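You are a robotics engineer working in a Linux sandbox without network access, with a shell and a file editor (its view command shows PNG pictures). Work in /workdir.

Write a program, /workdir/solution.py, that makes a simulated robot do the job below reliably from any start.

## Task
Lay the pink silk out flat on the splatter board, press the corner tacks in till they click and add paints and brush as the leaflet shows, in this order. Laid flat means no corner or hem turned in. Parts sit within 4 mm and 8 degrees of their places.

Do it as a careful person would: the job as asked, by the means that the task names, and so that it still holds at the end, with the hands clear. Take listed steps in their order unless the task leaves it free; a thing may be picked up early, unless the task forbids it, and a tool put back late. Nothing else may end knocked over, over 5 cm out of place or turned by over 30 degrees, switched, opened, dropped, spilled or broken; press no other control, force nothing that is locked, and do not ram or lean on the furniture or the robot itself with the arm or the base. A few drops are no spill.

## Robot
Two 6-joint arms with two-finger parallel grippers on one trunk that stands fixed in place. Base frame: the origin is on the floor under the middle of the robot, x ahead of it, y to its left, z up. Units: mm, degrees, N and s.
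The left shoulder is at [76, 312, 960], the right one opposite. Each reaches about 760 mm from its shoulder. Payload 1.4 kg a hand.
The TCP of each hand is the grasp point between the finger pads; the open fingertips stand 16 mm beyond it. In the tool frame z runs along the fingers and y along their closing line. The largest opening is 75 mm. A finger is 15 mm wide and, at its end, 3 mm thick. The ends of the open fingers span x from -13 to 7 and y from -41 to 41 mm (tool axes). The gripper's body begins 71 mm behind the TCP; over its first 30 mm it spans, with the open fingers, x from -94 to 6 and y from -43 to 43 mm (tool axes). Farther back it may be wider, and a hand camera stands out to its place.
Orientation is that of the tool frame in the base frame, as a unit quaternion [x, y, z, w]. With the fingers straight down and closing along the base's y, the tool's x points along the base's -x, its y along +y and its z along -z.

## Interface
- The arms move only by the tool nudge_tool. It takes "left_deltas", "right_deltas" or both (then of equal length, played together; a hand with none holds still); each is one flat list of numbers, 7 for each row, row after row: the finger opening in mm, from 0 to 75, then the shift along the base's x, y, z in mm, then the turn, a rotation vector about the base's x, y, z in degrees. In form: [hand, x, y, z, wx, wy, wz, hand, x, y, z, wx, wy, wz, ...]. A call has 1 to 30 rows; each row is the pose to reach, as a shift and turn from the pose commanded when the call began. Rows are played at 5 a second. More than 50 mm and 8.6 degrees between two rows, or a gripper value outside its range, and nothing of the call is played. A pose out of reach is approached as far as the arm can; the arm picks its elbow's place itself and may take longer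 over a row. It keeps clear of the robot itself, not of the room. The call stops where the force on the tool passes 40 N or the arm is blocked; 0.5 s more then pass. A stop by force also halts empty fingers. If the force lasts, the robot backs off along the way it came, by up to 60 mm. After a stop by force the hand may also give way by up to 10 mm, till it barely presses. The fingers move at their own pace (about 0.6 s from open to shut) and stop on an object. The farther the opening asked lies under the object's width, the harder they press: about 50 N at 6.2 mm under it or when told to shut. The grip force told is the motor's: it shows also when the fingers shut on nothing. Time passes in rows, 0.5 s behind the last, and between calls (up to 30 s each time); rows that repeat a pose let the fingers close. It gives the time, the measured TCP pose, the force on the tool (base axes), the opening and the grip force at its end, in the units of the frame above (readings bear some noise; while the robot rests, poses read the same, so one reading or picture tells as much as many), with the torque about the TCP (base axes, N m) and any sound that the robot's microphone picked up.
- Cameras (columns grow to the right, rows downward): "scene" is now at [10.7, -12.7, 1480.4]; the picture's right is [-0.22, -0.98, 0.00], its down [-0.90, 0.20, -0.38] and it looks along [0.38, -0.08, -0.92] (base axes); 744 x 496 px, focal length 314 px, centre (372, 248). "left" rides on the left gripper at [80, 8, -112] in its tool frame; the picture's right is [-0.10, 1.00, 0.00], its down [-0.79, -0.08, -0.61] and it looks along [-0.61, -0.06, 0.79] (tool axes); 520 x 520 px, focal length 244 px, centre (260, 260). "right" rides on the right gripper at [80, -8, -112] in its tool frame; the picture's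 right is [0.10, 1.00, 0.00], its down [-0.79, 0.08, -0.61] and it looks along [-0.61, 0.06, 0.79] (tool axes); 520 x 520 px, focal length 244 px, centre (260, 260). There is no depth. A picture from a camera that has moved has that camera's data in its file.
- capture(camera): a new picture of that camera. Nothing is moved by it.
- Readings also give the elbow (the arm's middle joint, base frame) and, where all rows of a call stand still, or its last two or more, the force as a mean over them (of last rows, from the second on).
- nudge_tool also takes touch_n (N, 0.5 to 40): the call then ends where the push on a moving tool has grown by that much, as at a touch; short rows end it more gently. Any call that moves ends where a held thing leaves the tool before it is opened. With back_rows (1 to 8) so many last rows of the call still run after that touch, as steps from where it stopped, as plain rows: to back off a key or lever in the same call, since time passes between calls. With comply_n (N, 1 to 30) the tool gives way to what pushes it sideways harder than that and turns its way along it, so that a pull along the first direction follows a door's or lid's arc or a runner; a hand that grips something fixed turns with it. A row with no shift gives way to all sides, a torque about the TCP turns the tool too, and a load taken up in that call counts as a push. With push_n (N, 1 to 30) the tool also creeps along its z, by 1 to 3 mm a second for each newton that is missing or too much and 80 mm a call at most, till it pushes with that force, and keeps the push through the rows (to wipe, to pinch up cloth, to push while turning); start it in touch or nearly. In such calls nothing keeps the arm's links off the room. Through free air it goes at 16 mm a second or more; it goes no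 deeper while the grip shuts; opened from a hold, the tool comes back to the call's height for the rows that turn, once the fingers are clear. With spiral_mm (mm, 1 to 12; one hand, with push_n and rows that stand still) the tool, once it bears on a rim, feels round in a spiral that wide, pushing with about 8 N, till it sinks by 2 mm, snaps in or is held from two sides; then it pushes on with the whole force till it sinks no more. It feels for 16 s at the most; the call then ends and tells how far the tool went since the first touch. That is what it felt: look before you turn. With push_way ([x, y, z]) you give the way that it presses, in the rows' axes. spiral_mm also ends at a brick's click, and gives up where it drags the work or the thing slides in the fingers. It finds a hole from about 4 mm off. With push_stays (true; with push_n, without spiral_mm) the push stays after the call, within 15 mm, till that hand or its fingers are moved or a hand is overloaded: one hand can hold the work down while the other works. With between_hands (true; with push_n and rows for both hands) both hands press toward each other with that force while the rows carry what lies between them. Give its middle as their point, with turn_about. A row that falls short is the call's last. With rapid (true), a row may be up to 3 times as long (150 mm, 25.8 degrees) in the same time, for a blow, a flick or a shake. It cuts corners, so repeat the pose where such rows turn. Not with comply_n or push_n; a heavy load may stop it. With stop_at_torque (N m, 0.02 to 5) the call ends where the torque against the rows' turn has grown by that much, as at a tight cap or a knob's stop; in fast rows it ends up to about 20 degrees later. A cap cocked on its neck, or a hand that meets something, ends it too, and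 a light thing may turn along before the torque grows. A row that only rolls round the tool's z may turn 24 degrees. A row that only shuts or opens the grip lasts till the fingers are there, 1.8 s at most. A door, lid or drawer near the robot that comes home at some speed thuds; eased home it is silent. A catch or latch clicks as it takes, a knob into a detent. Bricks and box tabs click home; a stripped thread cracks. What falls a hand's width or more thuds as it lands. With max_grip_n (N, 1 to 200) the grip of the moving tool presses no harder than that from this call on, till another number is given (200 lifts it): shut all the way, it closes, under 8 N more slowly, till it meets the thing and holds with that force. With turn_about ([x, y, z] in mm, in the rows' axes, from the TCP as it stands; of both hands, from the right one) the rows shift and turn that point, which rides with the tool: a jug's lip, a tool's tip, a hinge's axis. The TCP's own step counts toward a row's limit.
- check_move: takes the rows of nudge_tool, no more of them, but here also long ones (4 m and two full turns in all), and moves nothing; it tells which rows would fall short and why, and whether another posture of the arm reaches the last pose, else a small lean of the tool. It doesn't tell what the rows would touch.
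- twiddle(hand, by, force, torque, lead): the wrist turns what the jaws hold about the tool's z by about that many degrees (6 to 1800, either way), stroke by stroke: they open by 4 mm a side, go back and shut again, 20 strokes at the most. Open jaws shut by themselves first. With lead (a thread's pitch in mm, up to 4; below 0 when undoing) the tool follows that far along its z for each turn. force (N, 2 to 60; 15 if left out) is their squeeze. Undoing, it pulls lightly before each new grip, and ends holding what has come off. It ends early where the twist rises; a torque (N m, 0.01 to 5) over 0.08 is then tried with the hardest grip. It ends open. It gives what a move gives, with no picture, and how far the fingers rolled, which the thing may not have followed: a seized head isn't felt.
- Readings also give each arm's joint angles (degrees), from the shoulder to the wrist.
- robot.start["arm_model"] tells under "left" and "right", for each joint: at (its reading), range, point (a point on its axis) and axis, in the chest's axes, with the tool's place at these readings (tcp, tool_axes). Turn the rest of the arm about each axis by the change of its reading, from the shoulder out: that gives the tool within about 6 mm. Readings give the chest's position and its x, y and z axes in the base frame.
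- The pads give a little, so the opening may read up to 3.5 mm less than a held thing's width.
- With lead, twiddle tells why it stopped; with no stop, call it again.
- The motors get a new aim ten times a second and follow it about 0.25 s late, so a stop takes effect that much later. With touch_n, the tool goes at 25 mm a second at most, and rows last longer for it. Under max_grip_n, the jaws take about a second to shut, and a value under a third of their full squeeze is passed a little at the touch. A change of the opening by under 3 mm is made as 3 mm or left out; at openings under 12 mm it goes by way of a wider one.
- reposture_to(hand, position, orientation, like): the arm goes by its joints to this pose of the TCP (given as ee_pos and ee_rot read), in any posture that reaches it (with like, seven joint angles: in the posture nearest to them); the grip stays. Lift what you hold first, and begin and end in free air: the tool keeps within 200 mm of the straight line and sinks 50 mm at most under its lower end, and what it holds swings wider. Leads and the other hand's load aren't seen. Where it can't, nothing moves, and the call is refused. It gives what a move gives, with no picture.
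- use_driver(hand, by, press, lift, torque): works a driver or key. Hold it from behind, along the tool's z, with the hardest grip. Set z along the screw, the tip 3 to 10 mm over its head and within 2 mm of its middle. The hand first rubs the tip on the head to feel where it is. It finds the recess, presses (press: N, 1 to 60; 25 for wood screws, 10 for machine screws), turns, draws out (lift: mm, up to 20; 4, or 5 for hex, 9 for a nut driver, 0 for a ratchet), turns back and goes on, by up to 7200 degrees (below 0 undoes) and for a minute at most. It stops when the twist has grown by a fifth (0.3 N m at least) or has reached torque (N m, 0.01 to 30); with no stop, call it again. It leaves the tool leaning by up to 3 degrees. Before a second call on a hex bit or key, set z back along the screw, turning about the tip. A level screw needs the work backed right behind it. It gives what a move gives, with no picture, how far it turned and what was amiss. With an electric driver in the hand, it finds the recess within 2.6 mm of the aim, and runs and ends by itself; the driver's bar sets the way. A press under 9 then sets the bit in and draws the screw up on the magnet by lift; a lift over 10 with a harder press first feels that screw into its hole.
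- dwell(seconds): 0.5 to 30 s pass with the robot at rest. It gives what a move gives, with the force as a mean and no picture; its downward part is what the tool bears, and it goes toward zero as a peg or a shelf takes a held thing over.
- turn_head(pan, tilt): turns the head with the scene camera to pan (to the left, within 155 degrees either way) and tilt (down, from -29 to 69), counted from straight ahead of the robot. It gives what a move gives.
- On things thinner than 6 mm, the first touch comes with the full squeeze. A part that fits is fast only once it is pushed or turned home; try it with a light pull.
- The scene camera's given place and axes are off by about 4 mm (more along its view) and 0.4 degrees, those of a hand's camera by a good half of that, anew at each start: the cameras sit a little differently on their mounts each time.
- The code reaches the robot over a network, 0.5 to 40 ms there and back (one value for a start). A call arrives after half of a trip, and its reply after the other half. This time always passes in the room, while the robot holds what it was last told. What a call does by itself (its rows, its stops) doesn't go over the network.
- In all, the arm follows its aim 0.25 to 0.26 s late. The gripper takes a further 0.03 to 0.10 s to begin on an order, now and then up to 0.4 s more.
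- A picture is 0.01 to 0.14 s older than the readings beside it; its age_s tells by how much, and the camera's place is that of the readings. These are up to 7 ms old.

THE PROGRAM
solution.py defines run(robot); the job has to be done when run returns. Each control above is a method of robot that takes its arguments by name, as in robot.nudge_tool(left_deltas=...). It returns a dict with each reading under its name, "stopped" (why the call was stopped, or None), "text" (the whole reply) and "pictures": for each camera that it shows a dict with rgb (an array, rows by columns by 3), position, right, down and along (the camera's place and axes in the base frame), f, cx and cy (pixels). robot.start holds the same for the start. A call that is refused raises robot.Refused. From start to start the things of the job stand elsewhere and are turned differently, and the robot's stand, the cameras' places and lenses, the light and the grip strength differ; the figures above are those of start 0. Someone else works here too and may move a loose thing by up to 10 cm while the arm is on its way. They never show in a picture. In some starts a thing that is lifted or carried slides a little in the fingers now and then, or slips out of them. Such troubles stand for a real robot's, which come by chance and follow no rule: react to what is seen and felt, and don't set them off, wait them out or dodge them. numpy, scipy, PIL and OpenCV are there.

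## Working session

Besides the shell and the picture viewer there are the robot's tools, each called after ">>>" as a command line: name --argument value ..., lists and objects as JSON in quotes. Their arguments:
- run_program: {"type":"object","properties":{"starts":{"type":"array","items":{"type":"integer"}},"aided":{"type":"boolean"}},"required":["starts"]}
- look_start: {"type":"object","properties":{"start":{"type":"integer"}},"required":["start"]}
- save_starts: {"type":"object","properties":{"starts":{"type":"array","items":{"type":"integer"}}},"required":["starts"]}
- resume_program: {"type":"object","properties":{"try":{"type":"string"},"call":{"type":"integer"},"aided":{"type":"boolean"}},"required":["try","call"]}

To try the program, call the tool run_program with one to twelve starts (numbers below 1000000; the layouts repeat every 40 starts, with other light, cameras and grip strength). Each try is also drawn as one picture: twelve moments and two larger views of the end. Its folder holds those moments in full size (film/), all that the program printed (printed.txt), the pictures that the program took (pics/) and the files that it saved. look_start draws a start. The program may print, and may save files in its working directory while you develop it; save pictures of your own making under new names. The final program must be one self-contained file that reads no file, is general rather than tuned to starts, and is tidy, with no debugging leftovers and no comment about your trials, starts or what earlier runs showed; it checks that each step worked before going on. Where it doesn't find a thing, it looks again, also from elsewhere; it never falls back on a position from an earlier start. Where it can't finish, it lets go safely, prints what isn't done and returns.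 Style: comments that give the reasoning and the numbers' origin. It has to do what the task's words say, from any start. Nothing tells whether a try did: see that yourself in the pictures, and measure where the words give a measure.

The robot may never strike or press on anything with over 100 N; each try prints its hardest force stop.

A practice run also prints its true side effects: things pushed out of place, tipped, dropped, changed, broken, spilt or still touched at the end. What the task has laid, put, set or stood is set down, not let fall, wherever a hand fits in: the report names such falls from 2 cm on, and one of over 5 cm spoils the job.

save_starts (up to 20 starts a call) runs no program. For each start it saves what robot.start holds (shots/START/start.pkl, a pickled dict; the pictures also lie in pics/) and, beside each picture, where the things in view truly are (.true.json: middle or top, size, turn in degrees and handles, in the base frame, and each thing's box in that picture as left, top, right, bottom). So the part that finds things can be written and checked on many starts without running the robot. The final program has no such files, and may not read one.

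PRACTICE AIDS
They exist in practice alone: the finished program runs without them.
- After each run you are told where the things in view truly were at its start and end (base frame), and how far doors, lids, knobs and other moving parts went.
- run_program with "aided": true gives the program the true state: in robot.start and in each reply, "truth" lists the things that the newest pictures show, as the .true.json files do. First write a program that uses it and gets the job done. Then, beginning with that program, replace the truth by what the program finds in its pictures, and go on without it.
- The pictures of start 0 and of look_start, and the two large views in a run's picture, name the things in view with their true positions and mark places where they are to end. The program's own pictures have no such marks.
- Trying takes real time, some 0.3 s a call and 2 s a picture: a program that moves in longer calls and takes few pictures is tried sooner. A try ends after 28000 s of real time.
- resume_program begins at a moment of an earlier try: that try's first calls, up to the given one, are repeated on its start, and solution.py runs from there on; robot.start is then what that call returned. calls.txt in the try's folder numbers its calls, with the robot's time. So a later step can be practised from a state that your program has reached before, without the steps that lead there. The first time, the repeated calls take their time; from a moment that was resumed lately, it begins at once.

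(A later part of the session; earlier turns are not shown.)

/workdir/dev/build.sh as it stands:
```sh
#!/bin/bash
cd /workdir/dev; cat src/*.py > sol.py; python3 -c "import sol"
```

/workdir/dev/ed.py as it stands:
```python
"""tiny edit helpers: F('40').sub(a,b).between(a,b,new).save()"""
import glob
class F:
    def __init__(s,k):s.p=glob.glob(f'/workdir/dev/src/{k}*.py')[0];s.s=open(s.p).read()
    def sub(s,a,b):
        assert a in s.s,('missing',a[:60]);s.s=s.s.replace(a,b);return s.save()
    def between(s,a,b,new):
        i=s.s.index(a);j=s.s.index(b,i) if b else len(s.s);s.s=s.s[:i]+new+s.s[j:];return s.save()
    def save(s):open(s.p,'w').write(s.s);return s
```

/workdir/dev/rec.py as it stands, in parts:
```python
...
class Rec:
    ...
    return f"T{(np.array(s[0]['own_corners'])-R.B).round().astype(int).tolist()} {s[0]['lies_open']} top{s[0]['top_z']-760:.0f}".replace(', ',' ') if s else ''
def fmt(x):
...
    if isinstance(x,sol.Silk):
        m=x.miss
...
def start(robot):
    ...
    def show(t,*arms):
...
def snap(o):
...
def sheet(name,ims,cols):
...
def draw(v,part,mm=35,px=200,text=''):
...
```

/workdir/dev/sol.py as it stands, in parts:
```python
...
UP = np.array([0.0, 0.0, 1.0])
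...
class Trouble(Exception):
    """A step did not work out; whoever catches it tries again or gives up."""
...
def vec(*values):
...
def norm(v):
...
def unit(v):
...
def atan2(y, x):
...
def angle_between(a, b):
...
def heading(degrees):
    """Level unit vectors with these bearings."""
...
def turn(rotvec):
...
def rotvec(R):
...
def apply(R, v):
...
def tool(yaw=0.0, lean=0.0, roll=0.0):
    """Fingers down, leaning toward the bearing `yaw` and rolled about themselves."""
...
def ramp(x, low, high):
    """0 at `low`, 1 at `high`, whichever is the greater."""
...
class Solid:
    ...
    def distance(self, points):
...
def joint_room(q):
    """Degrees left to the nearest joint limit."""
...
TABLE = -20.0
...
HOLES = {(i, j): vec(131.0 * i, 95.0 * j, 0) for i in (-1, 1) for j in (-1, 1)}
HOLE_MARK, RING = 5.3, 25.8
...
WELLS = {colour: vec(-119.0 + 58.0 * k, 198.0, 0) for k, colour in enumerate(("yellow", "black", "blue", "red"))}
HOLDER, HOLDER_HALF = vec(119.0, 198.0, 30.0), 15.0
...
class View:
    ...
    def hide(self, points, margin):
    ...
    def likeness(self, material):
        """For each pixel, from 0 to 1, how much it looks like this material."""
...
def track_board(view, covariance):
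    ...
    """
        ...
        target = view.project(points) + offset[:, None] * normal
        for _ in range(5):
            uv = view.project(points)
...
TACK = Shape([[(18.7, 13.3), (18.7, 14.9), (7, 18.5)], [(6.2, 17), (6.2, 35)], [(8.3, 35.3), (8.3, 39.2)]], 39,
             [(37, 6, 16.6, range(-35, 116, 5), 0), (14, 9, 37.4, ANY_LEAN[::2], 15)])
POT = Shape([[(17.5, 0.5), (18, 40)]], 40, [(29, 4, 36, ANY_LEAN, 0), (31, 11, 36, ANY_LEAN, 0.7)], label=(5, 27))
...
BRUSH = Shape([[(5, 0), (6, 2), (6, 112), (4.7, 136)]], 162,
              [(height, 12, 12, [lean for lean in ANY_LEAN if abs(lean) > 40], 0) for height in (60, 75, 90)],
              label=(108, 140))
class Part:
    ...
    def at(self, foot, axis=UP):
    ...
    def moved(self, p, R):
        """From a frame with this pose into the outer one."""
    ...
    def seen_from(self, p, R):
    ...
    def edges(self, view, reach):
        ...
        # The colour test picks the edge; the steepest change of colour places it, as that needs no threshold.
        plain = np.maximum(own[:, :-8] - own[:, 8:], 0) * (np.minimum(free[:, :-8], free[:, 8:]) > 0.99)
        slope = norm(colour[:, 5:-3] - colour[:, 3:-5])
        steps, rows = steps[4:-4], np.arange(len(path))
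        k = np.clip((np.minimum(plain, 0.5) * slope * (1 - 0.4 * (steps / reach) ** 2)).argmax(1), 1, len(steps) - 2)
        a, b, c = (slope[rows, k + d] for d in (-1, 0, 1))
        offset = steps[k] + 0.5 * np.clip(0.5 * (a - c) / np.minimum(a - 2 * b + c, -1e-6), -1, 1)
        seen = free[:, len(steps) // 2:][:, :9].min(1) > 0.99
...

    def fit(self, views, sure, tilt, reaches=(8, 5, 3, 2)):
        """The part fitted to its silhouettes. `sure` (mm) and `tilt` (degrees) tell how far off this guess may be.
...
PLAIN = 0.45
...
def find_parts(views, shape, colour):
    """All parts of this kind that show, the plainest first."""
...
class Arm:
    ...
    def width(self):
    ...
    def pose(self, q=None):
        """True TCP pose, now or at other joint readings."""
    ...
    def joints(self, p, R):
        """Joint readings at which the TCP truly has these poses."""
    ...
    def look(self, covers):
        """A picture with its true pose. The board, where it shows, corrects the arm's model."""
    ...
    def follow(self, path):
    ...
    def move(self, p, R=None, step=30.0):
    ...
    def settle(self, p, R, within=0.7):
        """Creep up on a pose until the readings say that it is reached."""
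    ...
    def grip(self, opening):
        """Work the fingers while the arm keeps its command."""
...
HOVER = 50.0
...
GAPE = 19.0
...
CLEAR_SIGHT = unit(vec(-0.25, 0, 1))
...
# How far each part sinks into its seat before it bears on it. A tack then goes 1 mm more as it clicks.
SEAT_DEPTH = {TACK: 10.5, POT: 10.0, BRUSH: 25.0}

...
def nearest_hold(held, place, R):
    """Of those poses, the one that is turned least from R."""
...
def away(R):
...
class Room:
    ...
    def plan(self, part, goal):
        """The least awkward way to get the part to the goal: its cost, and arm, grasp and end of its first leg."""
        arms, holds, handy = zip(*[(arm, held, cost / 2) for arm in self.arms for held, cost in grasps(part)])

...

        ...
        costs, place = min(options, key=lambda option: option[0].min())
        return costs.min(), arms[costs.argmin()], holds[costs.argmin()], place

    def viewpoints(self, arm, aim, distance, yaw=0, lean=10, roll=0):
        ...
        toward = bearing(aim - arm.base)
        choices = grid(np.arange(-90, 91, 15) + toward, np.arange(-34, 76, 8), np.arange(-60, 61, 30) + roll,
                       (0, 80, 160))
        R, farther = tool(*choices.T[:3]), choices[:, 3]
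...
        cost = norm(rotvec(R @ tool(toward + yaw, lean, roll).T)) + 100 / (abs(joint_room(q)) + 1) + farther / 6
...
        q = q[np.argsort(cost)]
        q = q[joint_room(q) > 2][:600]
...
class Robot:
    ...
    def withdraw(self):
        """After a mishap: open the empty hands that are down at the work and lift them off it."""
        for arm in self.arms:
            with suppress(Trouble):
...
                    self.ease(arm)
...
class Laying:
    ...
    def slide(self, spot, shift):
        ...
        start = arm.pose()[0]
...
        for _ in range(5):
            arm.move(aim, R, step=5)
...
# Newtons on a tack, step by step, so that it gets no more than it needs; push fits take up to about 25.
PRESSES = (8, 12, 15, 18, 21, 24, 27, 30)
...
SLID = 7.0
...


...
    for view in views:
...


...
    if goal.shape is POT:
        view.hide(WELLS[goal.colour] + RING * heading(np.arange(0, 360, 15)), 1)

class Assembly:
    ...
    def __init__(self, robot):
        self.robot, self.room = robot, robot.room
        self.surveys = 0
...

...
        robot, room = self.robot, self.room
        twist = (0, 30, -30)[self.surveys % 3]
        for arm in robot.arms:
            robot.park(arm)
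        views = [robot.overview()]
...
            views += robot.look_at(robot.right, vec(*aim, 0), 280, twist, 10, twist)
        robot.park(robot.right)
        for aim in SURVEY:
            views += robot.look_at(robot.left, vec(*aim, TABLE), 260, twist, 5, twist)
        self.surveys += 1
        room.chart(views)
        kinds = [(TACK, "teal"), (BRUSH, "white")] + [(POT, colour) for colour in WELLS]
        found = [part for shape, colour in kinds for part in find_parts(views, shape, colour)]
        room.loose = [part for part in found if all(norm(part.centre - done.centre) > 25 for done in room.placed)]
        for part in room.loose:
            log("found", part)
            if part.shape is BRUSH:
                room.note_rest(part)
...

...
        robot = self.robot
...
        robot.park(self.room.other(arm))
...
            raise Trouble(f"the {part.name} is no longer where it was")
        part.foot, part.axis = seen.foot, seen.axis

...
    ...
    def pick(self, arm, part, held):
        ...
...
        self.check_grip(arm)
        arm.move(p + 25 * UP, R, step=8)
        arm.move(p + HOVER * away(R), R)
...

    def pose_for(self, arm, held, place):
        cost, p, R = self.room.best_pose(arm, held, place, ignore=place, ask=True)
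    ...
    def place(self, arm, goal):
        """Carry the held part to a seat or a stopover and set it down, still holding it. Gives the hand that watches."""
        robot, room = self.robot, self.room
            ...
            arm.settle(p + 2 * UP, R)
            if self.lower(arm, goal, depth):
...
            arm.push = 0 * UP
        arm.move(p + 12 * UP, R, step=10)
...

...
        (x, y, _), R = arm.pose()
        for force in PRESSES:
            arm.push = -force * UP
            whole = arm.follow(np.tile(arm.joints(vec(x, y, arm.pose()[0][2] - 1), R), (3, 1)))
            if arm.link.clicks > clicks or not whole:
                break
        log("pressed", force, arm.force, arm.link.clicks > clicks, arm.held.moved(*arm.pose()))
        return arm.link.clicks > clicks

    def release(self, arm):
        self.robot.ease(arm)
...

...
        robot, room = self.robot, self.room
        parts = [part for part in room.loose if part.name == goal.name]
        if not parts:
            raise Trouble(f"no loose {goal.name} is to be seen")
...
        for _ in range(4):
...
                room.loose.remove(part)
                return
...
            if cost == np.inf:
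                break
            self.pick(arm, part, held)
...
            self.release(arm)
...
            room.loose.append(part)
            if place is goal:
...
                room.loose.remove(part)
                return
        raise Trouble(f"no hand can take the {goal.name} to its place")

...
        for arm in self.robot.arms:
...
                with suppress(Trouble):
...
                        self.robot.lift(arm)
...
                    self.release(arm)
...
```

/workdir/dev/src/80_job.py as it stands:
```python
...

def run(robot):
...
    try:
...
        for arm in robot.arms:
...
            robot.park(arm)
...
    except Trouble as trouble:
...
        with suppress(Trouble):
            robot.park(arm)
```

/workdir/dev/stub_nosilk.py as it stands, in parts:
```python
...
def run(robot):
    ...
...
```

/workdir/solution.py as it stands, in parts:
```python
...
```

```bash
cd /workdir/dev; python3 - <<'E'
from ed import F
f=F('60')
f.between("        # The first 2 mm are lost","        for _ in range(5):",'''        # The first millimetre or so is lost in the gears' play and the cloth's stretch.
        goal = aim = vec(*(arm.pose()[0] + end - spot + 1.3 * unit(shift))[:2], 1 - (R @ TIP)[2])
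        # Friction holds the soft arm back; what is still missing is added to the aim.
''')
f=F('50')
f.sub("np.arange(-10, 76, 8)","np.arange(-34, 76, 8)")
f.between("        q = arm.joints(aim - apply(R, arm.mount","        q = q[np.argsort(cost)]",'''        sight = apply(R, CLEAR_SIGHT)
        q = arm.joints(aim - R @ arm.mount - (distance + farther)[:, None] * sight, R)
        cost = norm(rotvec(R @ tool(toward + yaw, lean, roll).T)) + 100 / (abs(joint_room(q)) + 1) + farther / 6
        # A line of sight that grazes the robot's plate loses the near side of the table behind it.
        passing = self.plate.distance(aim - vec(110, 130, 150)[:, None, None] * sight).min(0)
        cost += 1.5 * np.maximum(70 - passing, 0)
''')
f=F('70')
f.between("    def survey","    def pose_for",'''    def survey(self):
        """Look over the table and note all loose parts. Later surveys look from other sides, and on the board too."""
        robot, room = self.robot, self.room
        twist = (0, 30, -30)[self.surveys % 3]
        for arm in robot.arms:
            robot.park(arm)
        views = [robot.overview()]
        for aim in WIDER_SURVEY if self.surveys else ():
            views += robot.look_at(robot.right, vec(*aim, 0), 280, twist, 10, twist)
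        robot.park(robot.right)
        for aim in SURVEY:
            views += robot.look_at(robot.left, vec(*aim, TABLE), 260, twist, 5, twist)
        self.surveys += 1
        room.chart(views)
        kinds = [(TACK, "teal"), (BRUSH, "white")] + [(POT, colour) for colour in WELLS]
        found = [part for shape, colour in kinds for part in find_parts(views, shape, colour)]
        room.loose = [part for part in found if all(norm(part.centre - done.centre) > 25 for done in room.placed)]
        for part in room.loose:
            log("found", part)
            if part.shape is BRUSH:
                room.note_rest(part)
        # A placed part has been moved if it is missing from its seat and its like lies elsewhere.
        names = [part.name for part in room.loose]
        room.placed = [part for part in room.placed if part.name not in names or is_seated(part, views)]

    def examine(self, part):
        """Look at a loose part closely from two sides and bring its place up to date."""
        robot = self.robot
        arm = min(robot.arms, key=lambda arm: norm(arm.base - part.centre))
        robot.park(self.room.other(arm))
        views = [view for side in (-40, 40) for view in robot.look_at(arm, part.centre, 230, side, 10)]
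        seen = min(find_parts(views, part.shape, part.colour) if views else [], default=None,
                   key=lambda other: norm(other.centre - part.centre))
        log("examined", len(views), seen, seen and seen.centre - part.centre)
        if not seen or norm(seen.centre - part.centre) > 35:
            raise Trouble(f"the {part.name} is no longer where it was")
        part.foot, part.axis = seen.foot, seen.axis

    def check_grip(self, arm, slack=4.0):
        # The pads give, so the opening reads about 1.5 mm under the part's width.
        if arm.width < 3 or abs(arm.width + 1.5 - arm.held.girth) > slack:
            raise Trouble(f"the {arm.held.name} is not properly in the fingers")

    def pick(self, arm, part, held):
        robot, room = self.robot, self.room
        robot.park(room.other(arm))
        p, R = self.pose_for(arm, held, part)
        arm.opening = held.girth + GAPE
        robot.travel(arm, arm.joints(p + HOVER * away(R), R))
        # Two looks on the way down: the part may have been moved, and the last millimetre counts.
        for height, within in ((HOVER, 3), (22, 1)):
            arm.settle(p + height * away(R), R, within)
            seen = part.fit([robot.look(arm)], (8, 8, 1), 2)
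            log("before pick", seen, seen.foot - part.foot)
            if seen.quality < PLAIN:
                raise Trouble(f"the {part.name} is no longer where it was")
            part.foot, part.axis = seen.foot, seen.axis
            p, R = nearest_hold(held, part, R)
        arm.move(p, R, step=8)
        arm.settle(p, R, 1)
        arm.grip(0)
        log("gripped", arm.width, arm.pose()[0] - p, part)
        room.loose.remove(part)
        arm.held, self.taken_at = part.seen_from(*arm.pose()), (p, R)
        self.check_grip(arm)
        arm.move(p + 25 * UP, R, step=8)
        arm.move(p + HOVER * away(R), R)
        self.check_grip(arm, SLID)

''')
f.sub("        self.surveys = 0\n","        self.surveys = 0\n        self.taken_at = None\n")
f.sub('''can."""\n        self.check_grip(arm)''','''can."""\n        self.check_grip(arm, SLID)''').sub("        self.check_grip(arm)\n        watcher","        self.check_grip(arm, SLID)\n        watcher")
f.sub("PRESSES = (8, 12, 15, 18, 21, 24, 27, 30)\n",'''PRESSES = (8, 12, 15, 18, 21, 24, 27, 30)
# A part that has slid in the fingers may read this much off its width, as a tack's neck is thinner than its head.
SLID = 7.0


def is_seated(goal, views):
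    """Whether the views show the part in its seat, within the task's 4 mm and 8 degrees."""
    for view in views:
        hide_ring(goal, view)
    seen = goal.fit(views, 3, 4, (5, 3, 2))
    log("seated", seen)
    return seen.quality > 0.3 and norm(seen.centre - goal.centre) < 4 and angle_between(seen.axis, UP) < 8


def hide_ring(goal, view):
    """A pot's ring has its colour and would pass for its outline."""
    if goal.shape is POT:
        view.hide(WELLS[goal.colour] + RING * heading(np.arange(0, 360, 15)), 1)
''')
f.between("        if goal.shape is POT:\n            for view in views:","        guess =",'''        for view in views:
            hide_ring(goal, view)
''')
f.sub('''            if self.lower(arm, goal, depth):
                return
''','''            if self.lower(arm, goal, depth):
                self.check_grip(arm, SLID)
                return watcher
''').sub('set it down there, still holding it."""','set it down, still holding it. Gives the hand that watches."""')
f.between("    def press_home","    def release",'''    def press_home(self, arm, clicks):
        """Press the held tack, harder and harder, until more than so many clicks have been heard."""
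        (x, y, _), R = arm.pose()
        for force in PRESSES:
            arm.push = -force * UP
            whole = arm.follow(np.tile(arm.joints(vec(x, y, arm.pose()[0][2] - 1), R), (3, 1)))
            if arm.link.clicks > clicks or not whole:
                break
        log("pressed", force, arm.force, arm.link.clicks > clicks, arm.held.moved(*arm.pose()))
        return arm.link.clicks > clicks

''')
f.between("    def bring",None,'''    def bring(self, goal):
        """One go at getting such a part into its seat, by way of stopovers if need be."""
        robot, room = self.robot, self.room
        parts = [part for part in room.loose if part.name == goal.name]
        if not parts:
            raise Trouble(f"no loose {goal.name} is to be seen")
        part = parts[0] if len(parts) == 1 else min(parts, key=lambda part: room.plan(part, goal)[0] - 10 * part.quality)
        for _ in range(4):
            self.examine(part)
            if part.shape is not TACK and norm(part.centre - goal.centre) < 4:
                room.loose.remove(part)
                return
            cost, arm, held, place = room.plan(part, goal)
            log("plan", cost, arm.name, atan2(-held.axis[0], -held.axis[2]), place.centre, place.axis)
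            if cost == np.inf:
                break
            self.pick(arm, part, held)
            clicks = robot.link.clicks
            watcher = self.place(arm, place)
            home = place is not goal or goal.shape is not TACK or self.press_home(arm, clicks)
            self.release(arm)
            part = place.at(place.foot, place.axis)
            room.loose.append(part)
            if place is goal:
                if not home or not is_seated(goal, [robot.look(hand) for hand in (arm, watcher) if hand]):
                    raise Trouble(f"the {goal.name} is not home in its seat")
                room.loose.remove(part)
                return
        raise Trouble(f"no hand can take the {goal.name} to its place")

    def recover(self):
        """Put back what a hand still holds where it was taken, and get the hands clear."""
        for arm in self.robot.arms:
            if arm.held and arm.width > 3:
                p, R = self.taken_at
                with suppress(Trouble):
                    if norm(arm.pose()[0] - p) > HOVER + 5:
                        self.robot.lift(arm)
                        self.robot.travel(arm, arm.joints(p + HOVER * UP, R))
                    arm.move(p + 2 * UP, R, step=8)
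                    self.release(arm)
            # What could not be put back stays in the fingers rather than fall.
            if arm.width <= 3:
                arm.held = None
        self.robot.withdraw()

    def missing(self):
        return [goal for goal in GOALS if goal not in self.room.placed]

    def assemble(self):
        """Seat the parts in turn. A last survey has to show that all of them are still there."""
        mishaps = []
        while True:
            try:
                self.survey()
                if not self.missing():
                    return
                for goal in self.missing():
                    self.bring(goal)
                    self.room.placed.append(goal)
            except Trouble as trouble:
                log("TROUBLE", trouble)
                self.recover()
                mishaps.append(len(self.missing()))
                if mishaps.count(mishaps[-1]) > 7:
                    raise


''')
f.sub("SLID = 7.0\n",'''SLID = 7.0
# Within each step of the leaflet, the far seats come first, so that no hand has to reach over what is done.
GOALS = ([Part(TACK, "teal", HOLES[k] - SEAT_DEPTH[TACK] * UP) for k in ((1, -1), (-1, -1), (1, 1), (-1, 1))] +
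         [Part(POT, colour, well - SEAT_DEPTH[POT] * UP) for colour, well in reversed(WELLS.items())] +
         [Part(BRUSH, "white", HOLDER - SEAT_DEPTH[BRUSH] * UP)])
''')
f=F('50')
f.sub("return costs.min(), part, arms[","return costs.min(), arms[").sub("its cost, and part, arm, grasp and end of its first leg","its cost, and arm, grasp and end of its first leg")
f=F('55')
f.sub("                if arm.pose()[0][2] < 100:","                if arm.pose()[0][2] < 100 and not arm.held:").sub("open the hands that are down","open the empty hands that are down")
open('src/80_job.py','w').write('''# ------------------------------------------------------------------ the job

def run(robot):
    robot, assembly = Robot(robot), None
    try:
        robot.find_board()
        for arm in robot.arms:
            robot.calibrate(arm)
            robot.park(arm)
        Laying(robot).lay()
        assembly = Assembly(robot)
        log("snap", assembly)
        assembly.assemble()
        print("The splatter board is set up.")
    except Trouble as trouble:
        undone = [goal.name for goal in assembly.missing()] if assembly else ["silk", "tacks", "paints", "brush"]
        print(f"Stopped, as {trouble}. Not done: {', '.join(undone) or 'the last check'}.")
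    for arm in robot.arms if robot.room else ():
        with suppress(Trouble):
            robot.park(arm)
''')
s=open('rec.py').read()
s=s.replace("def fmt(x):\n","def fmt(x):\n    if isinstance(x,sol.Assembly):snap(x);return ''\n")
open('rec.py','w').write(s)
E
./build.sh; cd ..; cat > dev/stub_full.py <<'E'
import sys,traceback; sys.path.insert(0,'/workdir/dev')
import rec,sol
def run(robot):
    robot=rec.start(robot)
    try: sol.run(robot)
    except Exception: sol.log(traceback.format_exc()[-700:])
E
sed 's/    try: sol.run/    sol.Laying.lay=lambda s:None\n    try: sol.run/' dev/stub_full.py > dev/stub_nosilk.py; sed 's/    try: sol.run/    sol.Laying.lay=lambda s:None;sol.GOALS[:]=sol.GOALS[4:]\n    try: sol.run/' dev/stub_full.py > solution.py
```

```text
(no output)
```

>>> run_program --starts '[0,26]' --aided true

```text
start 0: the program ran to its end; ended at 390 s after 316 calls; force stops 0; side effects: none; picture: runs/025_start0/film.png
truly, at the start (base frame, mm): pink silk middle [463.0, -441.0, 757.0], its own corners [[489.0, -379.0, 740.0], [502.0, -508.0, 740.0], [393.0, -540.0, 740.0], [397.0, -328.0, 742.0]], 43% lying open; splatter board top [500.0, -140.0, 760.0], turned -90.0 degrees; red paint pot middle [499.0, 256.0, 760.0], turned 24.0 degrees; blue paint pot middle [633.0, 201.0, 760.0], turned 178.0 degrees; black paint pot middle [697.0, 285.0, 760.0], turned 103.0 degrees; yellow paint pot middle [531.0, 157.0, 760.0], turned -98.0 degrees; white splatter brush middle [566.0, 332.0, 754.0], turned -102.0 degrees; silk tack middle [299.0, 144.0, 759.0], turned 63.0 degrees; silk tack middle [399.0, 263.0, 764.0], turned -133.0 degrees; silk tack middle [398.0, 114.0, 757.0], turned 9.0 degrees; silk tack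 middle [594.0, 128.0, 756.0], turned 37.0 degrees; tack block middle [390.0, 205.0, 749.0], turned -90.0 degrees; brush rest middle [560.0, 334.0, 747.0], turned -102.0 degrees
truly, at the end (base frame, mm): pink silk middle [463.0, -441.0, 757.0], its own corners [[489.0, -379.0, 740.0], [502.0, -508.0, 740.0], [393.0, -540.0, 740.0], [397.0, -328.0, 742.0]], 43% lying open; splatter board top [500.0, -140.0, 760.0], turned -90.0 degrees; red paint pot middle [555.0, 58.0, 769.0], turned 23.0 degrees; blue paint pot middle [497.0, 58.0, 769.0], turned -156.0 degrees; black paint pot middle [438.0, 59.0, 769.0], turned 93.0 degrees; yellow paint pot middle [381.0, 59.0, 769.0], turned -53.0 degrees; white splatter brush middle [619.0, 59.0, 841.0], turned -131.0 degrees; silk tack middle [299.0, 144.0, 759.0], turned 63.0 degrees; silk tack middle [399.0, 263.0, 764.0], turned -133.0 degrees; silk tack middle [398.0, 114.0, 757.0], turned 9.0 degrees; silk tack middle [594.0, 128.0, 756.0], turned 37.0 degrees; tack block middle [390.0, 205.0, 749.0], turned -90.0 degrees

start 26: the program ran to its end; ended at 351 s after 272 calls; force stops 0; side effects: none; picture: runs/025_start26/film.png
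truly, at the start (base frame, mm): pink silk middle [313.0, -341.0, 757.0], its own corners [[339.0, -279.0, 740.0], [352.0, -408.0, 740.0], [243.0, -440.0, 740.0], [247.0, -228.0, 742.0]], 43% lying open; splatter board top [350.0, -40.0, 760.0], turned -90.0 degrees; red paint pot middle [189.0, 439.0, 760.0], turned 29.0 degrees; blue paint pot middle [319.0, 478.0, 760.0], turned -10.0 degrees; black paint pot middle [431.0, 237.0, 760.0], turned -10.0 degrees; yellow paint pot middle [396.0, 334.0, 760.0], turned -78.0 degrees; white splatter brush middle [355.0, 411.0, 754.0], turned -105.0 degrees; silk tack middle [364.0, 269.0, 759.0], turned 125.0 degrees; silk tack middle [549.0, 394.0, 759.0], turned 90.0 degrees; silk tack middle [207.0, 269.0, 764.0], turned 91.0 degrees; silk tack middle [502.0, 275.0, 759.0], turned 114.0 degrees; tack block middle [234.0, 298.0, 749.0], turned -89.0 degrees; brush rest middle [350.0, 414.0, 747.0], turned -105.0 degrees; splatter board leaflet middle [676.0, 86.0, 873.0], turned -101.0 degrees
truly, at the end (base frame, mm): pink silk middle [313.0, -341.0, 757.0], its own corners [[339.0, -279.0, 740.0], [352.0, -408.0, 740.0], [243.0, -440.0, 740.0], [247.0, -228.0, 742.0]], 43% lying open; splatter board top [350.0, -40.0, 760.0], turned -90.0 degrees; red paint pot middle [405.0, 158.0, 769.0], turned 34.0 degrees; blue paint pot middle [346.0, 158.0, 769.0], turned -90.0 degrees; black paint pot middle [289.0, 158.0, 769.0], turned -24.0 degrees; yellow paint pot middle [231.0, 158.0, 769.0], turned -174.0 degrees; white splatter brush middle [469.0, 158.0, 841.0], turned -156.0 degrees; silk tack middle [364.0, 269.0, 759.0], turned 125.0 degrees; silk tack middle [549.0, 394.0, 759.0], turned 90.0 degrees;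 silk tack middle [207.0, 269.0, 764.0], turned 91.0 degrees; silk tack middle [502.0, 275.0, 759.0], turned 114.0 degrees; brush rest middle [349.0, 412.0, 747.0], turned -106.0 degrees; tack block middle [234.0, 298.0, 749.0], turned -89.0 degrees
```

```bash
cd /workdir; dev/o '025*' 200 400 | grep -v 'found\|before pick\|gripped\|held <[a-z]* pot\|down.*pot' | head -90
```

```text
== 025_start0
[32 58s] snap 
[47 78s] examined 2 <red pot [-0.3 395.3 -1. ] tilt 0@90 q0.86 err [0.7 -0.7 -1. ] t0> [0.1 0.3 -0.4]
[47 78s] plan 3.92 left 25.0 [55. 198. 10.] [0. 0. 1.]
[86 113s] seated <red pot [55.1 197.9 8. ] tilt 1@-151 q1.00 err [0.1 -0.1 -1. ] t0>
[91 124s] examined 2 <blue pot [133.8 340.1 -0.8] tilt 0@-121 q0.92 err [0.8 -0.9 -0.8] t0> [0.7 0. -0.3]
[91 124s] plan 4.62 left 30.0 [-3. 198. 10.] [0. 0. 1.]
[130 158s] seated <blue pot [-2.5 198.4 8.1] tilt 1@-95 q0.99 err [0.5 0.4 -0.9] t0>
[135 169s] examined 2 <black pot [196.9 423.9 0.5] tilt 0@-121 q0.90 err [-0.1 -1.1 0.5] t0> [1.2 0.3 0.2]
[135 169s] plan 4.61 left 40.0 [-61. 198. 10.] [0. 0. 1.]
[172 202s] seated <black pot [-61.4 198.4 8.4] tilt 1@-170 q0.80 err [0.6 -0.6 -0.6] t0>
[177 214s] examined 2 <yellow pot [31.1 296.9 -0.5] tilt 0@-140 q0.86 err [0.1 -0.1 -0.5] t0> [-0. 0.2 -0. ]
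[177 214s] plan 4.58 left 10.0 [-119. 198. 10.] [0. 0. 1.]
[212 245s] seated <yellow pot [-119. 198.3 8.6] tilt 1@134 q1.00 err [-0. -0.7 -0.4] t0>
[217 257s] examined 2 <brush [67.4 471.7 -6.3] tilt 90@-12 q0.97 err [1.4 -0.3 -0.3] t90> [-0.3 1. -0.9]
[217 257s] plan 22.26 left 95.0 [-120. 480. -14.] [0.9 0.5 0. ]
[240 285s] held <brush [-117.4 478.8 35.3] tilt 92@30 q0.80 err [-0.4 -0.2 0.3] t91> <brush [-118. 477.1 24.6] tilt 102@29 q0.79 err [-1. -1.9 -10.4] t91> 10.5
[243 287s] held <brush [-120.7 481.2 -1.4] tilt 91@30 q0.95 err [-0.7 -0.8 1.6] t89> <brush [-120.8 481.4 1. ] tilt 89@30 q0.98 err [-0.8 -0.6 4. ] t89> 10.5
[253 295s] down [0.4 -0.2 1.8] [0.1 -0.7 5.6] <brush [-119.6 479.8 -12.2] tilt 90@30 q0.00 err [-0.6 -0.2 1.8] t90>
[262 312s] examined 2 <brush [-119.3 481.8 -14. ] tilt 90@30 q1.00 err [0.7 -0.2 0. ] t90> [0.7 1.8 0.1]
[262 312s] plan 7.25 left 85.0 [119. 198. 86.] [0. 0. 1.]
[278 332s] held <brush [119.4 200.3 140.5] tilt 0@-129 q0.42 err [0.4 0.3 1.5] t0> <brush [119.4 200.6 140.5] tilt 0@114 q0.40 err [0.4 0.6 1.5] t0> 10.5
[281 334s] held <brush [118.4 199.3 120.8] tilt 1@-23 q0.44 err [-0.6 -0.7 0.8] t1> <brush [118.4 199.3 117.6] tilt 1@-27 q0.42 err [-0.6 -0.7 -2.4] t1> 10.5
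[289 341s] down [-2. 0.1 -5.4] [-1.9 0.7 2.4] <brush [116.8 198.2 80.3] tilt 1@-20 q0.00 err [-1.2 -0.8 -0.7] t1>
[295 345s] seated <brush [118.8 198.4 86. ] tilt 1@59 q0.30 err [-0.2 -0.6 5. ] t1>
The splatter board is set up.
== 025_start26
[31 56s] snap 
[46 78s] examined 2 <red pot [-161.4 479.8 0.9] tilt 0@155 q0.75 err [-0.4 0.8 0.9] t0> [0.3 0.1 1.9]
[46 78s] plan 6.49 left 0.0 [55. 198. 10.] [0. 0. 1.]
[82 113s] seated <red pot [55.2 198.3 9. ] tilt 1@-179 q1.00 err [0.2 0.3 -0. ] t0>
[87 125s] examined 2 <blue pot [-31.6 518.2 -0. ] tilt 0@-129 q0.88 err [-0.6 0.2 -0. ] t0> [-0.3 -0.2 0.5]
[87 125s] plan 3.73 left 10.0 [-3. 198. 10.] [0. 0. 1.]
[123 158s] seated <blue pot [-3.3 198.1 8.6] tilt 1@-169 q0.98 err [0.7 0.1 -0.4] t0>
[128 170s] examined 2 <black pot [80.8 276.6 -0.2] tilt 0@-113 q0.74 err [-0.2 -0.4 -0.2] t0> [-0.4 0.2 0.9]
[128 170s] plan 4.6 left 0.0 [-61. 198. 10.] [0. 0. 1.]
[166 204s] seated <black pot [-61.6 197.8 8.3] tilt 0@76 q0.85 err [-0.6 -0.2 -0.7] t0>
[171 217s] examined 2 <yellow pot [45.8 373.5 0. ] tilt 0@-105 q0.85 err [-0.2 -0.5 0. ] t0> [-0.2 -0.4 0.9]
[171 217s] plan 5.46 left 0.0 [-119. 198. 10.] [0. 0. 1.]
[205 250s] seated <yellow pot [-119.8 198.2 8.9] tilt 2@-15 q0.82 err [-0.8 0.2 -0.1] t0>
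[210 263s] examined 2 <brush [6.1 450.7 -4.7] tilt 90@-15 q0.97 err [1.1 -0.3 1.3] t90> [0.3 -0.8 1.9]
[210 263s] plan 11.76 left 85.0 [119. 198. 86.] [0. 0. 1.]
[230 288s] held <brush [117.9 198.9 134.9] tilt 1@-49 q0.46 err [-0.1 -0.1 0.9] t1> <brush [117.3 198.2 135. ] tilt 2@-76 q0.46 err [-0.7 -0.8 1. ] t1> 10.6
[233 289s] held <brush [118.6 197.9 123.3] tilt 0@14 q0.48 err [0.6 -0.1 0.3] t0> <brush [118.7 197.9 123.4] tilt 0@11 q0.48 err [0.7 -0.1 0.4] t0> 10.6
[244 298s] down [-0. 0.2 -4.2] [-0.3 0.3 0.8] <brush [118.9 198.2 81.7] tilt 1@-15 q0.00 err [-0.1 0.2 0.7] t0>
[250 302s] seated <brush [118.8 197.8 86. ] tilt 0@-47 q0.39 err [-0.2 -0.2 5. ] t0>
[271 344s] seated <brush [118.5 198. 86. ] tilt 1@-16 q0.49 err [-0.5 0. 5. ] t0>
The splatter board is set up.
```

```bash
cd /workdir/dev; python3 - <<'E'
import rec,sol
from sol import *
ims=[]
for run,ns in(('025_start0',(280,281,294,295)),('025_start26',(232,233,249,250))):
    V=rec.views('/workdir/runs/'+run)
    for n in ns:
        v=V[n];z=40 if n in(280,281,232,233) else 0
        b=Part(BRUSH,'white',vec(119,198,z));a=rec.draw(v,b,95,300,str(n));rgb=v.rgb;v.rgb=np.uint8(np.dstack([v.likeness('white')*255*(.4+.6*v.free)]*3));ims.append(np.hstack([a[:,70:230],rec.draw(v,b,95,300)[:,70:230]]))
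rec.sheet('a',ims,4)
E
```

```text
(no output)
```

View /workdir/v/a.png

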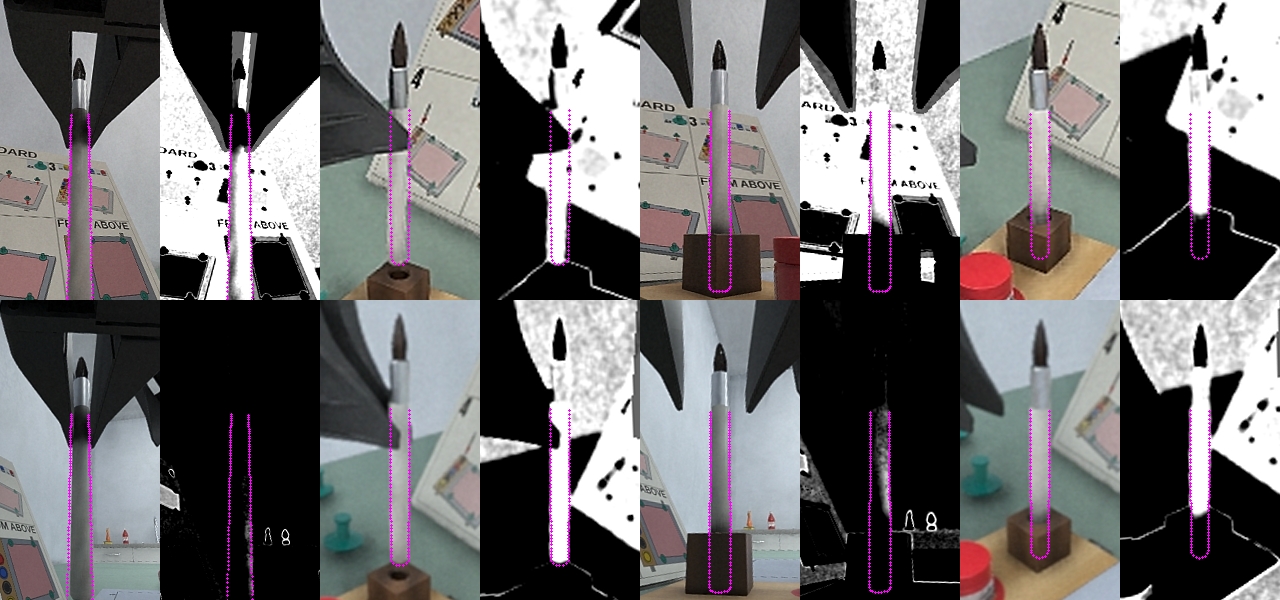

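```bash
cd /workdir/dev; python3 - <<'E'
from ed import F
f=F('30')
f.sub('''        plain = np.maximum(own[:, :-8] - own[:, 8:], 0) * (np.minimum(free[:, :-8], free[:, 8:]) > 0.99)
''','''        plain = np.maximum(own[:, :-8] - own[:, 8:], 0)
        if self.shape is BRUSH and self.axis[2] > 0.5:
            # Upright, the handle is in shade, before a wall or leaflet as pale as itself; any contrast has to do.
            plain = np.maximum(plain, 0.4 * ramp(norm(colour[:, :-8] - colour[:, 8:]), 5, 30))
        plain = plain * (np.minimum(free[:, :-8], free[:, 8:]) > 0.99)
''')
F('50').sub("POT: 10.0, BRUSH: 25.0","POT: 10.5, BRUSH: 29.5")
E
./build.sh; python3 - <<'E'
import rec,sol
from sol import *
for run,ns in(('025_start0',((277,278,58),(280,281,39),(294,295,0))),('025_start26',((229,230,53),(232,233,42),(249,250,0)))):
    V=rec.views('/workdir/runs/'+run)
    for a,b,z in ns:
        o=[]
        for d in((0,0,0),(2,-2,2),(-5,5,5),(30,-30,0),(-30,-30,0)):
            g=Part(BRUSH,'white',vec(119,198,z)+d);f=[g.fit([V[a],V[b]],1.5,2,(4,3,2)),g.fit([V[a],V[b]],8,15,(14,10,6,3,2))]
            s=f[int(f[1].quality>f[0].quality+.12)];o.append(f'{s.foot} {s.quality:.2f}')
        print(a,*o)
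E
cp stub_full.py ../solution.py
```

```text
277 [119.2 200.4  59.4] 0.73 [119.  200.5  59.4] 0.74 [119.5 200.1  59.9] 0.72 [150.4 171.1  57.7] 0.39 [ 89.8 168.4  57.7] 0.17
280 [116.8 199.8  39.2] 0.78 [116.5 200.   40.5] 0.73 [117.2 199.5  40.9] 0.73 [152.8 169.5  38.3] 0.54 [ 90.5 166.   38.3] 0.20
294 [118.4 197.3  -0.1] 0.57 [118.3 197.4   2.1] 0.60 [118.5 197.3   5.1] 0.61 [151.6 168.2   0.5] 0.35 [ 90.8 165.1  -0.1] 0.20
229 [116.3 199.9  53.8] 0.85 [116.3 199.9  53.8] 0.85 [116.5 199.5  56.2] 0.78 [148.4 171.8  53.3] 0.14 [ 90.2 170.8  53. ] 0.36
232 [118.2 197.5  42.3] 0.87 [118.2 197.6  42.3] 0.86 [118.2 197.6  42.3] 0.87 [148.6 167.6  41.2] 0.11 [ 88.4 164.3  42.9] 0.37
249 [118.4 198.2  -1.5] 0.65 [118.4 198.    1.9] 0.65 [117.8 200.9   4.8] 0.66 [148.7 169.1   0.5] 0.09 [ 89.1 166.9   1.6] 0.27
```

```bash
cd /workdir; cat > dev/final.sh <<'E'
#!/bin/bash
cd /workdir/dev; ./build.sh; grep -v '^ *\(log\|show\)(' sol.py > ../solution.py; cd ..; python3 -c "import solution"; grep -n 'log(\|show(' solution.py; wc -l solution.py
E
chmod +x dev/final.sh; cat solution.py
```

```text
import sys,traceback; sys.path.insert(0,'/workdir/dev')
import rec,sol
def run(robot):
    robot=rec.start(robot)
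    try: sol.run(robot)
    except Exception: sol.log(traceback.format_exc()[-700:])
```

>>> run_program --starts '[22,8,33,5,17,30]' --aided true

```text
start 22: the program ran to its end; ended at 766 s after 497 calls; force stops 0; side effects: none; picture: runs/026_start22/film.png
truly, at the start (base frame, mm): pink silk middle [413.0, -341.0, 757.0], its own corners [[439.0, -279.0, 740.0], [452.0, -408.0, 740.0], [343.0, -440.0, 740.0], [347.0, -228.0, 742.0]], 43% lying open; splatter board top [450.0, -40.0, 760.0], turned -90.0 degrees; red paint pot middle [512.0, 247.0, 760.0], turned 67.0 degrees; blue paint pot middle [382.0, 474.0, 760.0], turned 56.0 degrees; black paint pot middle [510.0, 361.0, 760.0], turned 5.0 degrees; yellow paint pot middle [318.0, 438.0, 760.0], turned 169.0 degrees; white splatter brush middle [506.0, 423.0, 754.0], turned -80.0 degrees; silk tack middle [254.0, 385.0, 759.0], turned 93.0 degrees; silk tack middle [269.0, 267.0, 756.0], turned -21.0 degrees; silk tack middle [335.0, 228.0, 755.0], turned -15.0 degrees; silk tack middle [451.0, 274.0, 759.0], turned 94.0 degrees; tack block middle [340.0, 305.0, 749.0], turned -90.0 degrees; brush rest middle [500.0, 422.0, 747.0], turned -80.0 degrees
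truly, at the end (base frame, mm): pink silk middle [449.0, -40.0, 761.0], its own corners [[573.0, 84.0, 760.0], [573.0, -164.0, 760.0], [326.0, -164.0, 760.0], [325.0, 85.0, 761.0]], 100% lying open; splatter board top [450.0, -40.0, 760.0], turned -90.0 degrees; red paint pot middle [512.0, 247.0, 760.0], turned 67.0 degrees; blue paint pot middle [382.0, 474.0, 760.0], turned 56.0 degrees; black paint pot middle [510.0, 361.0, 760.0], turned 5.0 degrees; yellow paint pot middle [318.0, 438.0, 760.0], turned 169.0 degrees; white splatter brush middle [506.0, 423.0, 754.0], turned -80.0 degrees; silk tack middle [254.0, 385.0, 759.0], turned 93.0 degrees; silk tack middle [269.0, 267.0, 756.0], turned -21.0 degrees; silk tack middle [335.0, 228.0, 755.0], turned -15.0 degrees; silk tack middle [451.0, 274.0, 759.0], turned 94.0 degrees; tack block middle [340.0, 305.0, 749.0], turned -90.0 degrees; brush rest middle [500.0, 422.0, 747.0], turned -80.0 degrees

start 8: the program ran to its end; ended at 728 s after 458 calls; force stops 0; side effects: none; picture: runs/026_start8/film.png
truly, at the start (base frame, mm): pink silk middle [363.0, -341.0, 757.0], its own corners [[389.0, -279.0, 740.0], [402.0, -409.0, 740.0], [293.0, -441.0, 740.0], [297.0, -228.0, 742.0]], 43% lying open; splatter board top [400.0, -40.0, 760.0], turned -90.0 degrees; red paint pot middle [242.0, 426.0, 760.0], turned -167.0 degrees; blue paint pot middle [504.0, 349.0, 760.0], turned 61.0 degrees; black paint pot middle [430.0, 283.0, 760.0], turned 164.0 degrees; yellow paint pot middle [558.0, 220.0, 760.0], turned -23.0 degrees; white splatter brush middle [403.0, 418.0, 754.0], turned -89.0 degrees; silk tack middle [354.0, 213.0, 757.0], turned -54.0 degrees; silk tack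 middle [408.0, 357.0, 759.0], turned -134.0 degrees; silk tack middle [227.0, 365.0, 756.0], turned -20.0 degrees; silk tack middle [482.0, 477.0, 759.0], turned -93.0 degrees; tack block middle [290.0, 313.0, 749.0], turned -96.0 degrees; brush rest middle [397.0, 419.0, 747.0], turned -89.0 degrees
truly, at the end (base frame, mm): pink silk middle [401.0, -39.0, 761.0], its own corners [[524.0, 86.0, 760.0], [524.0, -162.0, 760.0], [277.0, -164.0, 762.0], [276.0, 84.0, 761.0]], 100% lying open; splatter board top [400.0, -40.0, 760.0], turned -90.0 degrees; red paint pot middle [242.0, 426.0, 760.0], turned -167.0 degrees; blue paint pot middle [504.0, 349.0, 760.0], turned 61.0 degrees; black paint pot middle [430.0, 283.0, 760.0], turned 164.0 degrees; yellow paint pot middle [558.0, 220.0, 760.0], turned -23.0 degrees; white splatter brush middle [403.0, 418.0, 754.0], turned -89.0 degrees; silk tack middle [531.0, 55.0, 768.0], turned -56.0 degrees; silk tack middle [269.0, -135.0, 768.0], turned 136.0 degrees; silk tack middle [227.0, 365.0, 756.0], turned -20.0 degrees; silk tack middle [531.0, -135.0, 768.0], turned -153.0 degrees; tack block middle [290.0, 313.0, 749.0], turned -96.0 degrees; brush rest middle [397.0, 419.0, 747.0], turned -89.0 degrees

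start 33: the program ran to its end; ended at 1313 s after 1183 calls; force stops 0; side effects: none; picture: runs/026_start33/film.png
truly, at the start (base frame, mm): pink silk middle [363.0, -391.0, 757.0], its own corners [[389.0, -329.0, 740.0], [402.0, -459.0, 740.0], [293.0, -491.0, 740.0], [297.0, -278.0, 742.0]], 43% lying open; splatter board top [400.0, -90.0, 760.0], turned -90.0 degrees; red paint pot middle [445.0, 275.0, 760.0], turned 114.0 degrees; blue paint pot middle [430.0, 203.0, 760.0], turned 61.0 degrees; black paint pot middle [335.0, 418.0, 760.0], turned -169.0 degrees; yellow paint pot middle [526.0, 306.0, 760.0], turned -96.0 degrees; white splatter brush middle [474.0, 384.0, 754.0], turned -95.0 degrees; silk tack middle [233.0, 358.0, 759.0], turned -2.0 degrees; silk tack middle [337.0, 164.0, 757.0], turned 26.0 degrees; silk tack middle [490.0, 163.0, 757.0], turned -168.0 degrees; silk tack middle [209.0, 279.0, 759.0], turned -78.0 degrees; tack block middle [290.0, 255.0, 749.0], turned -90.0 degrees; brush rest middle [468.0, 385.0, 747.0], turned -95.0 degrees
truly, at the end (base frame, mm): pink silk middle [400.0, -90.0, 760.0], its own corners [[524.0, 33.0, 760.0], [523.0, -215.0, 760.0], [275.0, -212.0, 760.0], [277.0, 35.0, 761.0]], 100% lying open; splatter board top [400.0, -90.0, 760.0], turned -90.0 degrees; red paint pot middle [445.0, 275.0, 760.0], turned 114.0 degrees; blue paint pot middle [430.0, 203.0, 760.0], turned 61.0 degrees; black paint pot middle [335.0, 418.0, 760.0], turned -169.0 degrees; yellow paint pot middle [526.0, 306.0, 760.0], turned -96.0 degrees; white splatter brush middle [474.0, 384.0, 754.0], turned -95.0 degrees; silk tack middle [531.0, 5.0, 768.0], turned -132.0 degrees;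 silk tack middle [269.0, -185.0, 768.0], turned -146.0 degrees; silk tack middle [531.0, -185.0, 768.0], turned 75.0 degrees; silk tack middle [209.0, 279.0, 759.0], turned -78.0 degrees; tack block middle [290.0, 255.0, 749.0], turned -90.0 degrees; brush rest middle [468.0, 385.0, 747.0], turned -95.0 degrees

start 5: the program ran to its end; ended at 682 s after 539 calls; force stops 0; side effects: none; picture: runs/026_start5/film.png
truly, at the start (base frame, mm): pink silk middle [413.0, -491.0, 757.0], its own corners [[439.0, -429.0, 740.0], [452.0, -558.0, 740.0], [343.0, -590.0, 740.0], [347.0, -378.0, 742.0]], 43% lying open; splatter board top [450.0, -190.0, 760.0], turned -90.0 degrees; red paint pot middle [539.0, 105.0, 760.0], turned 68.0 degrees; blue paint pot middle [542.0, 183.0, 760.0], turned -172.0 degrees; black paint pot middle [587.0, 301.0, 760.0], turned 81.0 degrees; yellow paint pot middle [479.0, 143.0, 760.0], turned -12.0 degrees; white splatter brush middle [457.0, 226.0, 754.0], turned -90.0 degrees; silk tack middle [284.0, 133.0, 756.0], turned -101.0 degrees; silk tack middle [475.0, 63.0, 757.0], turned 150.0 degrees; silk tack middle [316.0, 264.0, 759.0], turned 102.0 degrees; silk tack middle [473.0, 310.0, 759.0], turned 11.0 degrees; tack block middle [355.0, 130.0, 749.0], turned -86.0 degrees; brush rest middle [451.0, 227.0, 747.0], turned -90.0 degrees
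truly, at the end (base frame, mm): pink silk middle [450.0, -189.0, 761.0], its own corners [[573.0, -65.0, 760.0], [574.0, -313.0, 760.0], [326.0, -313.0, 760.0], [326.0, -65.0, 761.0]], 100% lying open; splatter board top [450.0, -190.0, 760.0], turned -90.0 degrees; red paint pot middle [539.0, 105.0, 760.0], turned 68.0 degrees; blue paint pot middle [542.0, 183.0, 760.0], turned -172.0 degrees; black paint pot middle [587.0, 301.0, 760.0], turned 81.0 degrees; yellow paint pot middle [479.0, 143.0, 760.0], turned -12.0 degrees; white splatter brush middle [457.0, 226.0, 754.0], turned -90.0 degrees; silk tack middle [284.0, 133.0, 756.0], turned -101.0 degrees; silk tack middle [581.0, -95.0, 768.0], turned 100.0 degrees; silk tack middle [581.0, -285.0, 768.0], turned 51.0 degrees; silk tack middle [319.0, -285.0, 768.0], turned -64.0 degrees; brush rest middle [451.0, 227.0, 747.0], turned -90.0 degrees

start 17: the program ran to its end; ended at 647 s after 400 calls; force stops 0; side effects: none; picture: runs/026_start17/film.png
truly, at the start (base frame, mm): pink silk middle [363.0, -341.0, 757.0], its own corners [[389.0, -279.0, 740.0], [402.0, -408.0, 740.0], [293.0, -440.0, 740.0], [297.0, -228.0, 742.0]], 43% lying open; splatter board top [400.0, -40.0, 760.0], turned -90.0 degrees; red paint pot middle [595.0, 200.0, 760.0], turned -155.0 degrees; blue paint pot middle [446.0, 228.0, 760.0], turned 170.0 degrees; black paint pot middle [406.0, 317.0, 760.0], turned 119.0 degrees; yellow paint pot middle [552.0, 278.0, 760.0], turned 36.0 degrees; white splatter brush middle [464.0, 417.0, 754.0], turned -91.0 degrees; silk tack middle [211.0, 185.0, 759.0], turned -85.0 degrees; silk tack middle [244.0, 416.0, 759.0], turned 117.0 degrees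; silk tack middle [313.0, 437.0, 759.0], turned 94.0 degrees; silk tack middle [281.0, 221.0, 759.0], turned -77.0 degrees; tack block middle [290.0, 305.0, 749.0], turned -90.0 degrees; brush rest middle [458.0, 417.0, 747.0], turned -91.0 degrees
truly, at the end (base frame, mm): pink silk middle [400.0, -39.0, 761.0], its own corners [[523.0, 85.0, 760.0], [525.0, -162.0, 760.0], [278.0, -162.0, 760.0], [277.0, 85.0, 761.0]], 100% lying open; splatter board top [400.0, -40.0, 760.0], turned -90.0 degrees; red paint pot middle [595.0, 200.0, 760.0], turned -155.0 degrees; blue paint pot middle [446.0, 228.0, 760.0], turned 170.0 degrees; black paint pot middle [406.0, 317.0, 760.0], turned 119.0 degrees; yellow paint pot middle [552.0, 278.0, 760.0], turned 36.0 degrees; white splatter brush middle [464.0, 417.0, 754.0], turned -91.0 degrees; silk tack middle [269.0, -135.0, 768.0], turned -6.0 degrees; silk tack middle [391.0, 467.0, 737.0], turned 121.0 degrees; silk tack middle [531.0, -135.0, 768.0], turned 72.0 degrees; silk tack middle [531.0, 55.0, 768.0], turned -127.0 degrees; tack block middle [290.0, 305.0, 749.0], turned -90.0 degrees; brush rest middle [458.0, 417.0, 747.0], turned -91.0 degrees

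start 30: the program ran to its end; ended at 1313 s after 969 calls; force stops 0; side effects: none; picture: runs/026_start30/film.png
truly, at the start (base frame, mm): pink silk middle [413.0, -491.0, 757.0], its own corners [[439.0, -429.0, 740.0], [452.0, -559.0, 740.0], [343.0, -591.0, 740.0], [347.0, -378.0, 742.0]], 43% lying open; splatter board top [450.0, -190.0, 760.0], turned -90.0 degrees; red paint pot middle [553.0, 71.0, 760.0], turned -64.0 degrees; blue paint pot middle [444.0, 323.0, 760.0], turned 169.0 degrees; black paint pot middle [288.0, 254.0, 760.0], turned 171.0 degrees; yellow paint pot middle [675.0, 237.0, 760.0], turned 50.0 degrees; white splatter brush middle [541.0, 259.0, 754.0], turned -101.0 degrees; silk tack middle [360.0, 70.0, 756.0], turned -57.0 degrees; silk tack middle [257.0, 135.0, 759.0], turned 74.0 degrees; silk tack middle [458.0, 100.0, 759.0], turned -81.0 degrees; silk tack middle [608.0, 139.0, 759.0], turned 64.0 degrees; tack block middle [340.0, 155.0, 749.0], turned -90.0 degrees; brush rest middle [535.0, 261.0, 747.0], turned -101.0 degrees
truly, at the end (base frame, mm): pink silk middle [450.0, -190.0, 760.0], its own corners [[574.0, -66.0, 760.0], [574.0, -314.0, 760.0], [326.0, -312.0, 760.0], [328.0, -65.0, 761.0]], 100% lying open; splatter board top [450.0, -190.0, 760.0], turned -90.0 degrees; red paint pot middle [505.0, 8.0, 769.0], turned 5.0 degrees; blue paint pot middle [447.0, 8.0, 769.0], turned -140.0 degrees; black paint pot middle [388.0, 8.0, 769.0], turned -114.0 degrees; yellow paint pot middle [331.0, 8.0, 769.0], turned 15.0 degrees; white splatter brush middle [568.0, 9.0, 841.0], turned -124.0 degrees; silk tack middle [319.0, -95.0, 768.0], turned -45.0 degrees; silk tack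 middle [581.0, -95.0, 768.0], turned 24.0 degrees; silk tack middle [581.0, -285.0, 768.0], turned -121.0 degrees; silk tack middle [319.0, -285.0, 768.0], turned 13.0 degrees; tack block middle [340.0, 155.0, 749.0], turned -90.0 degrees
```

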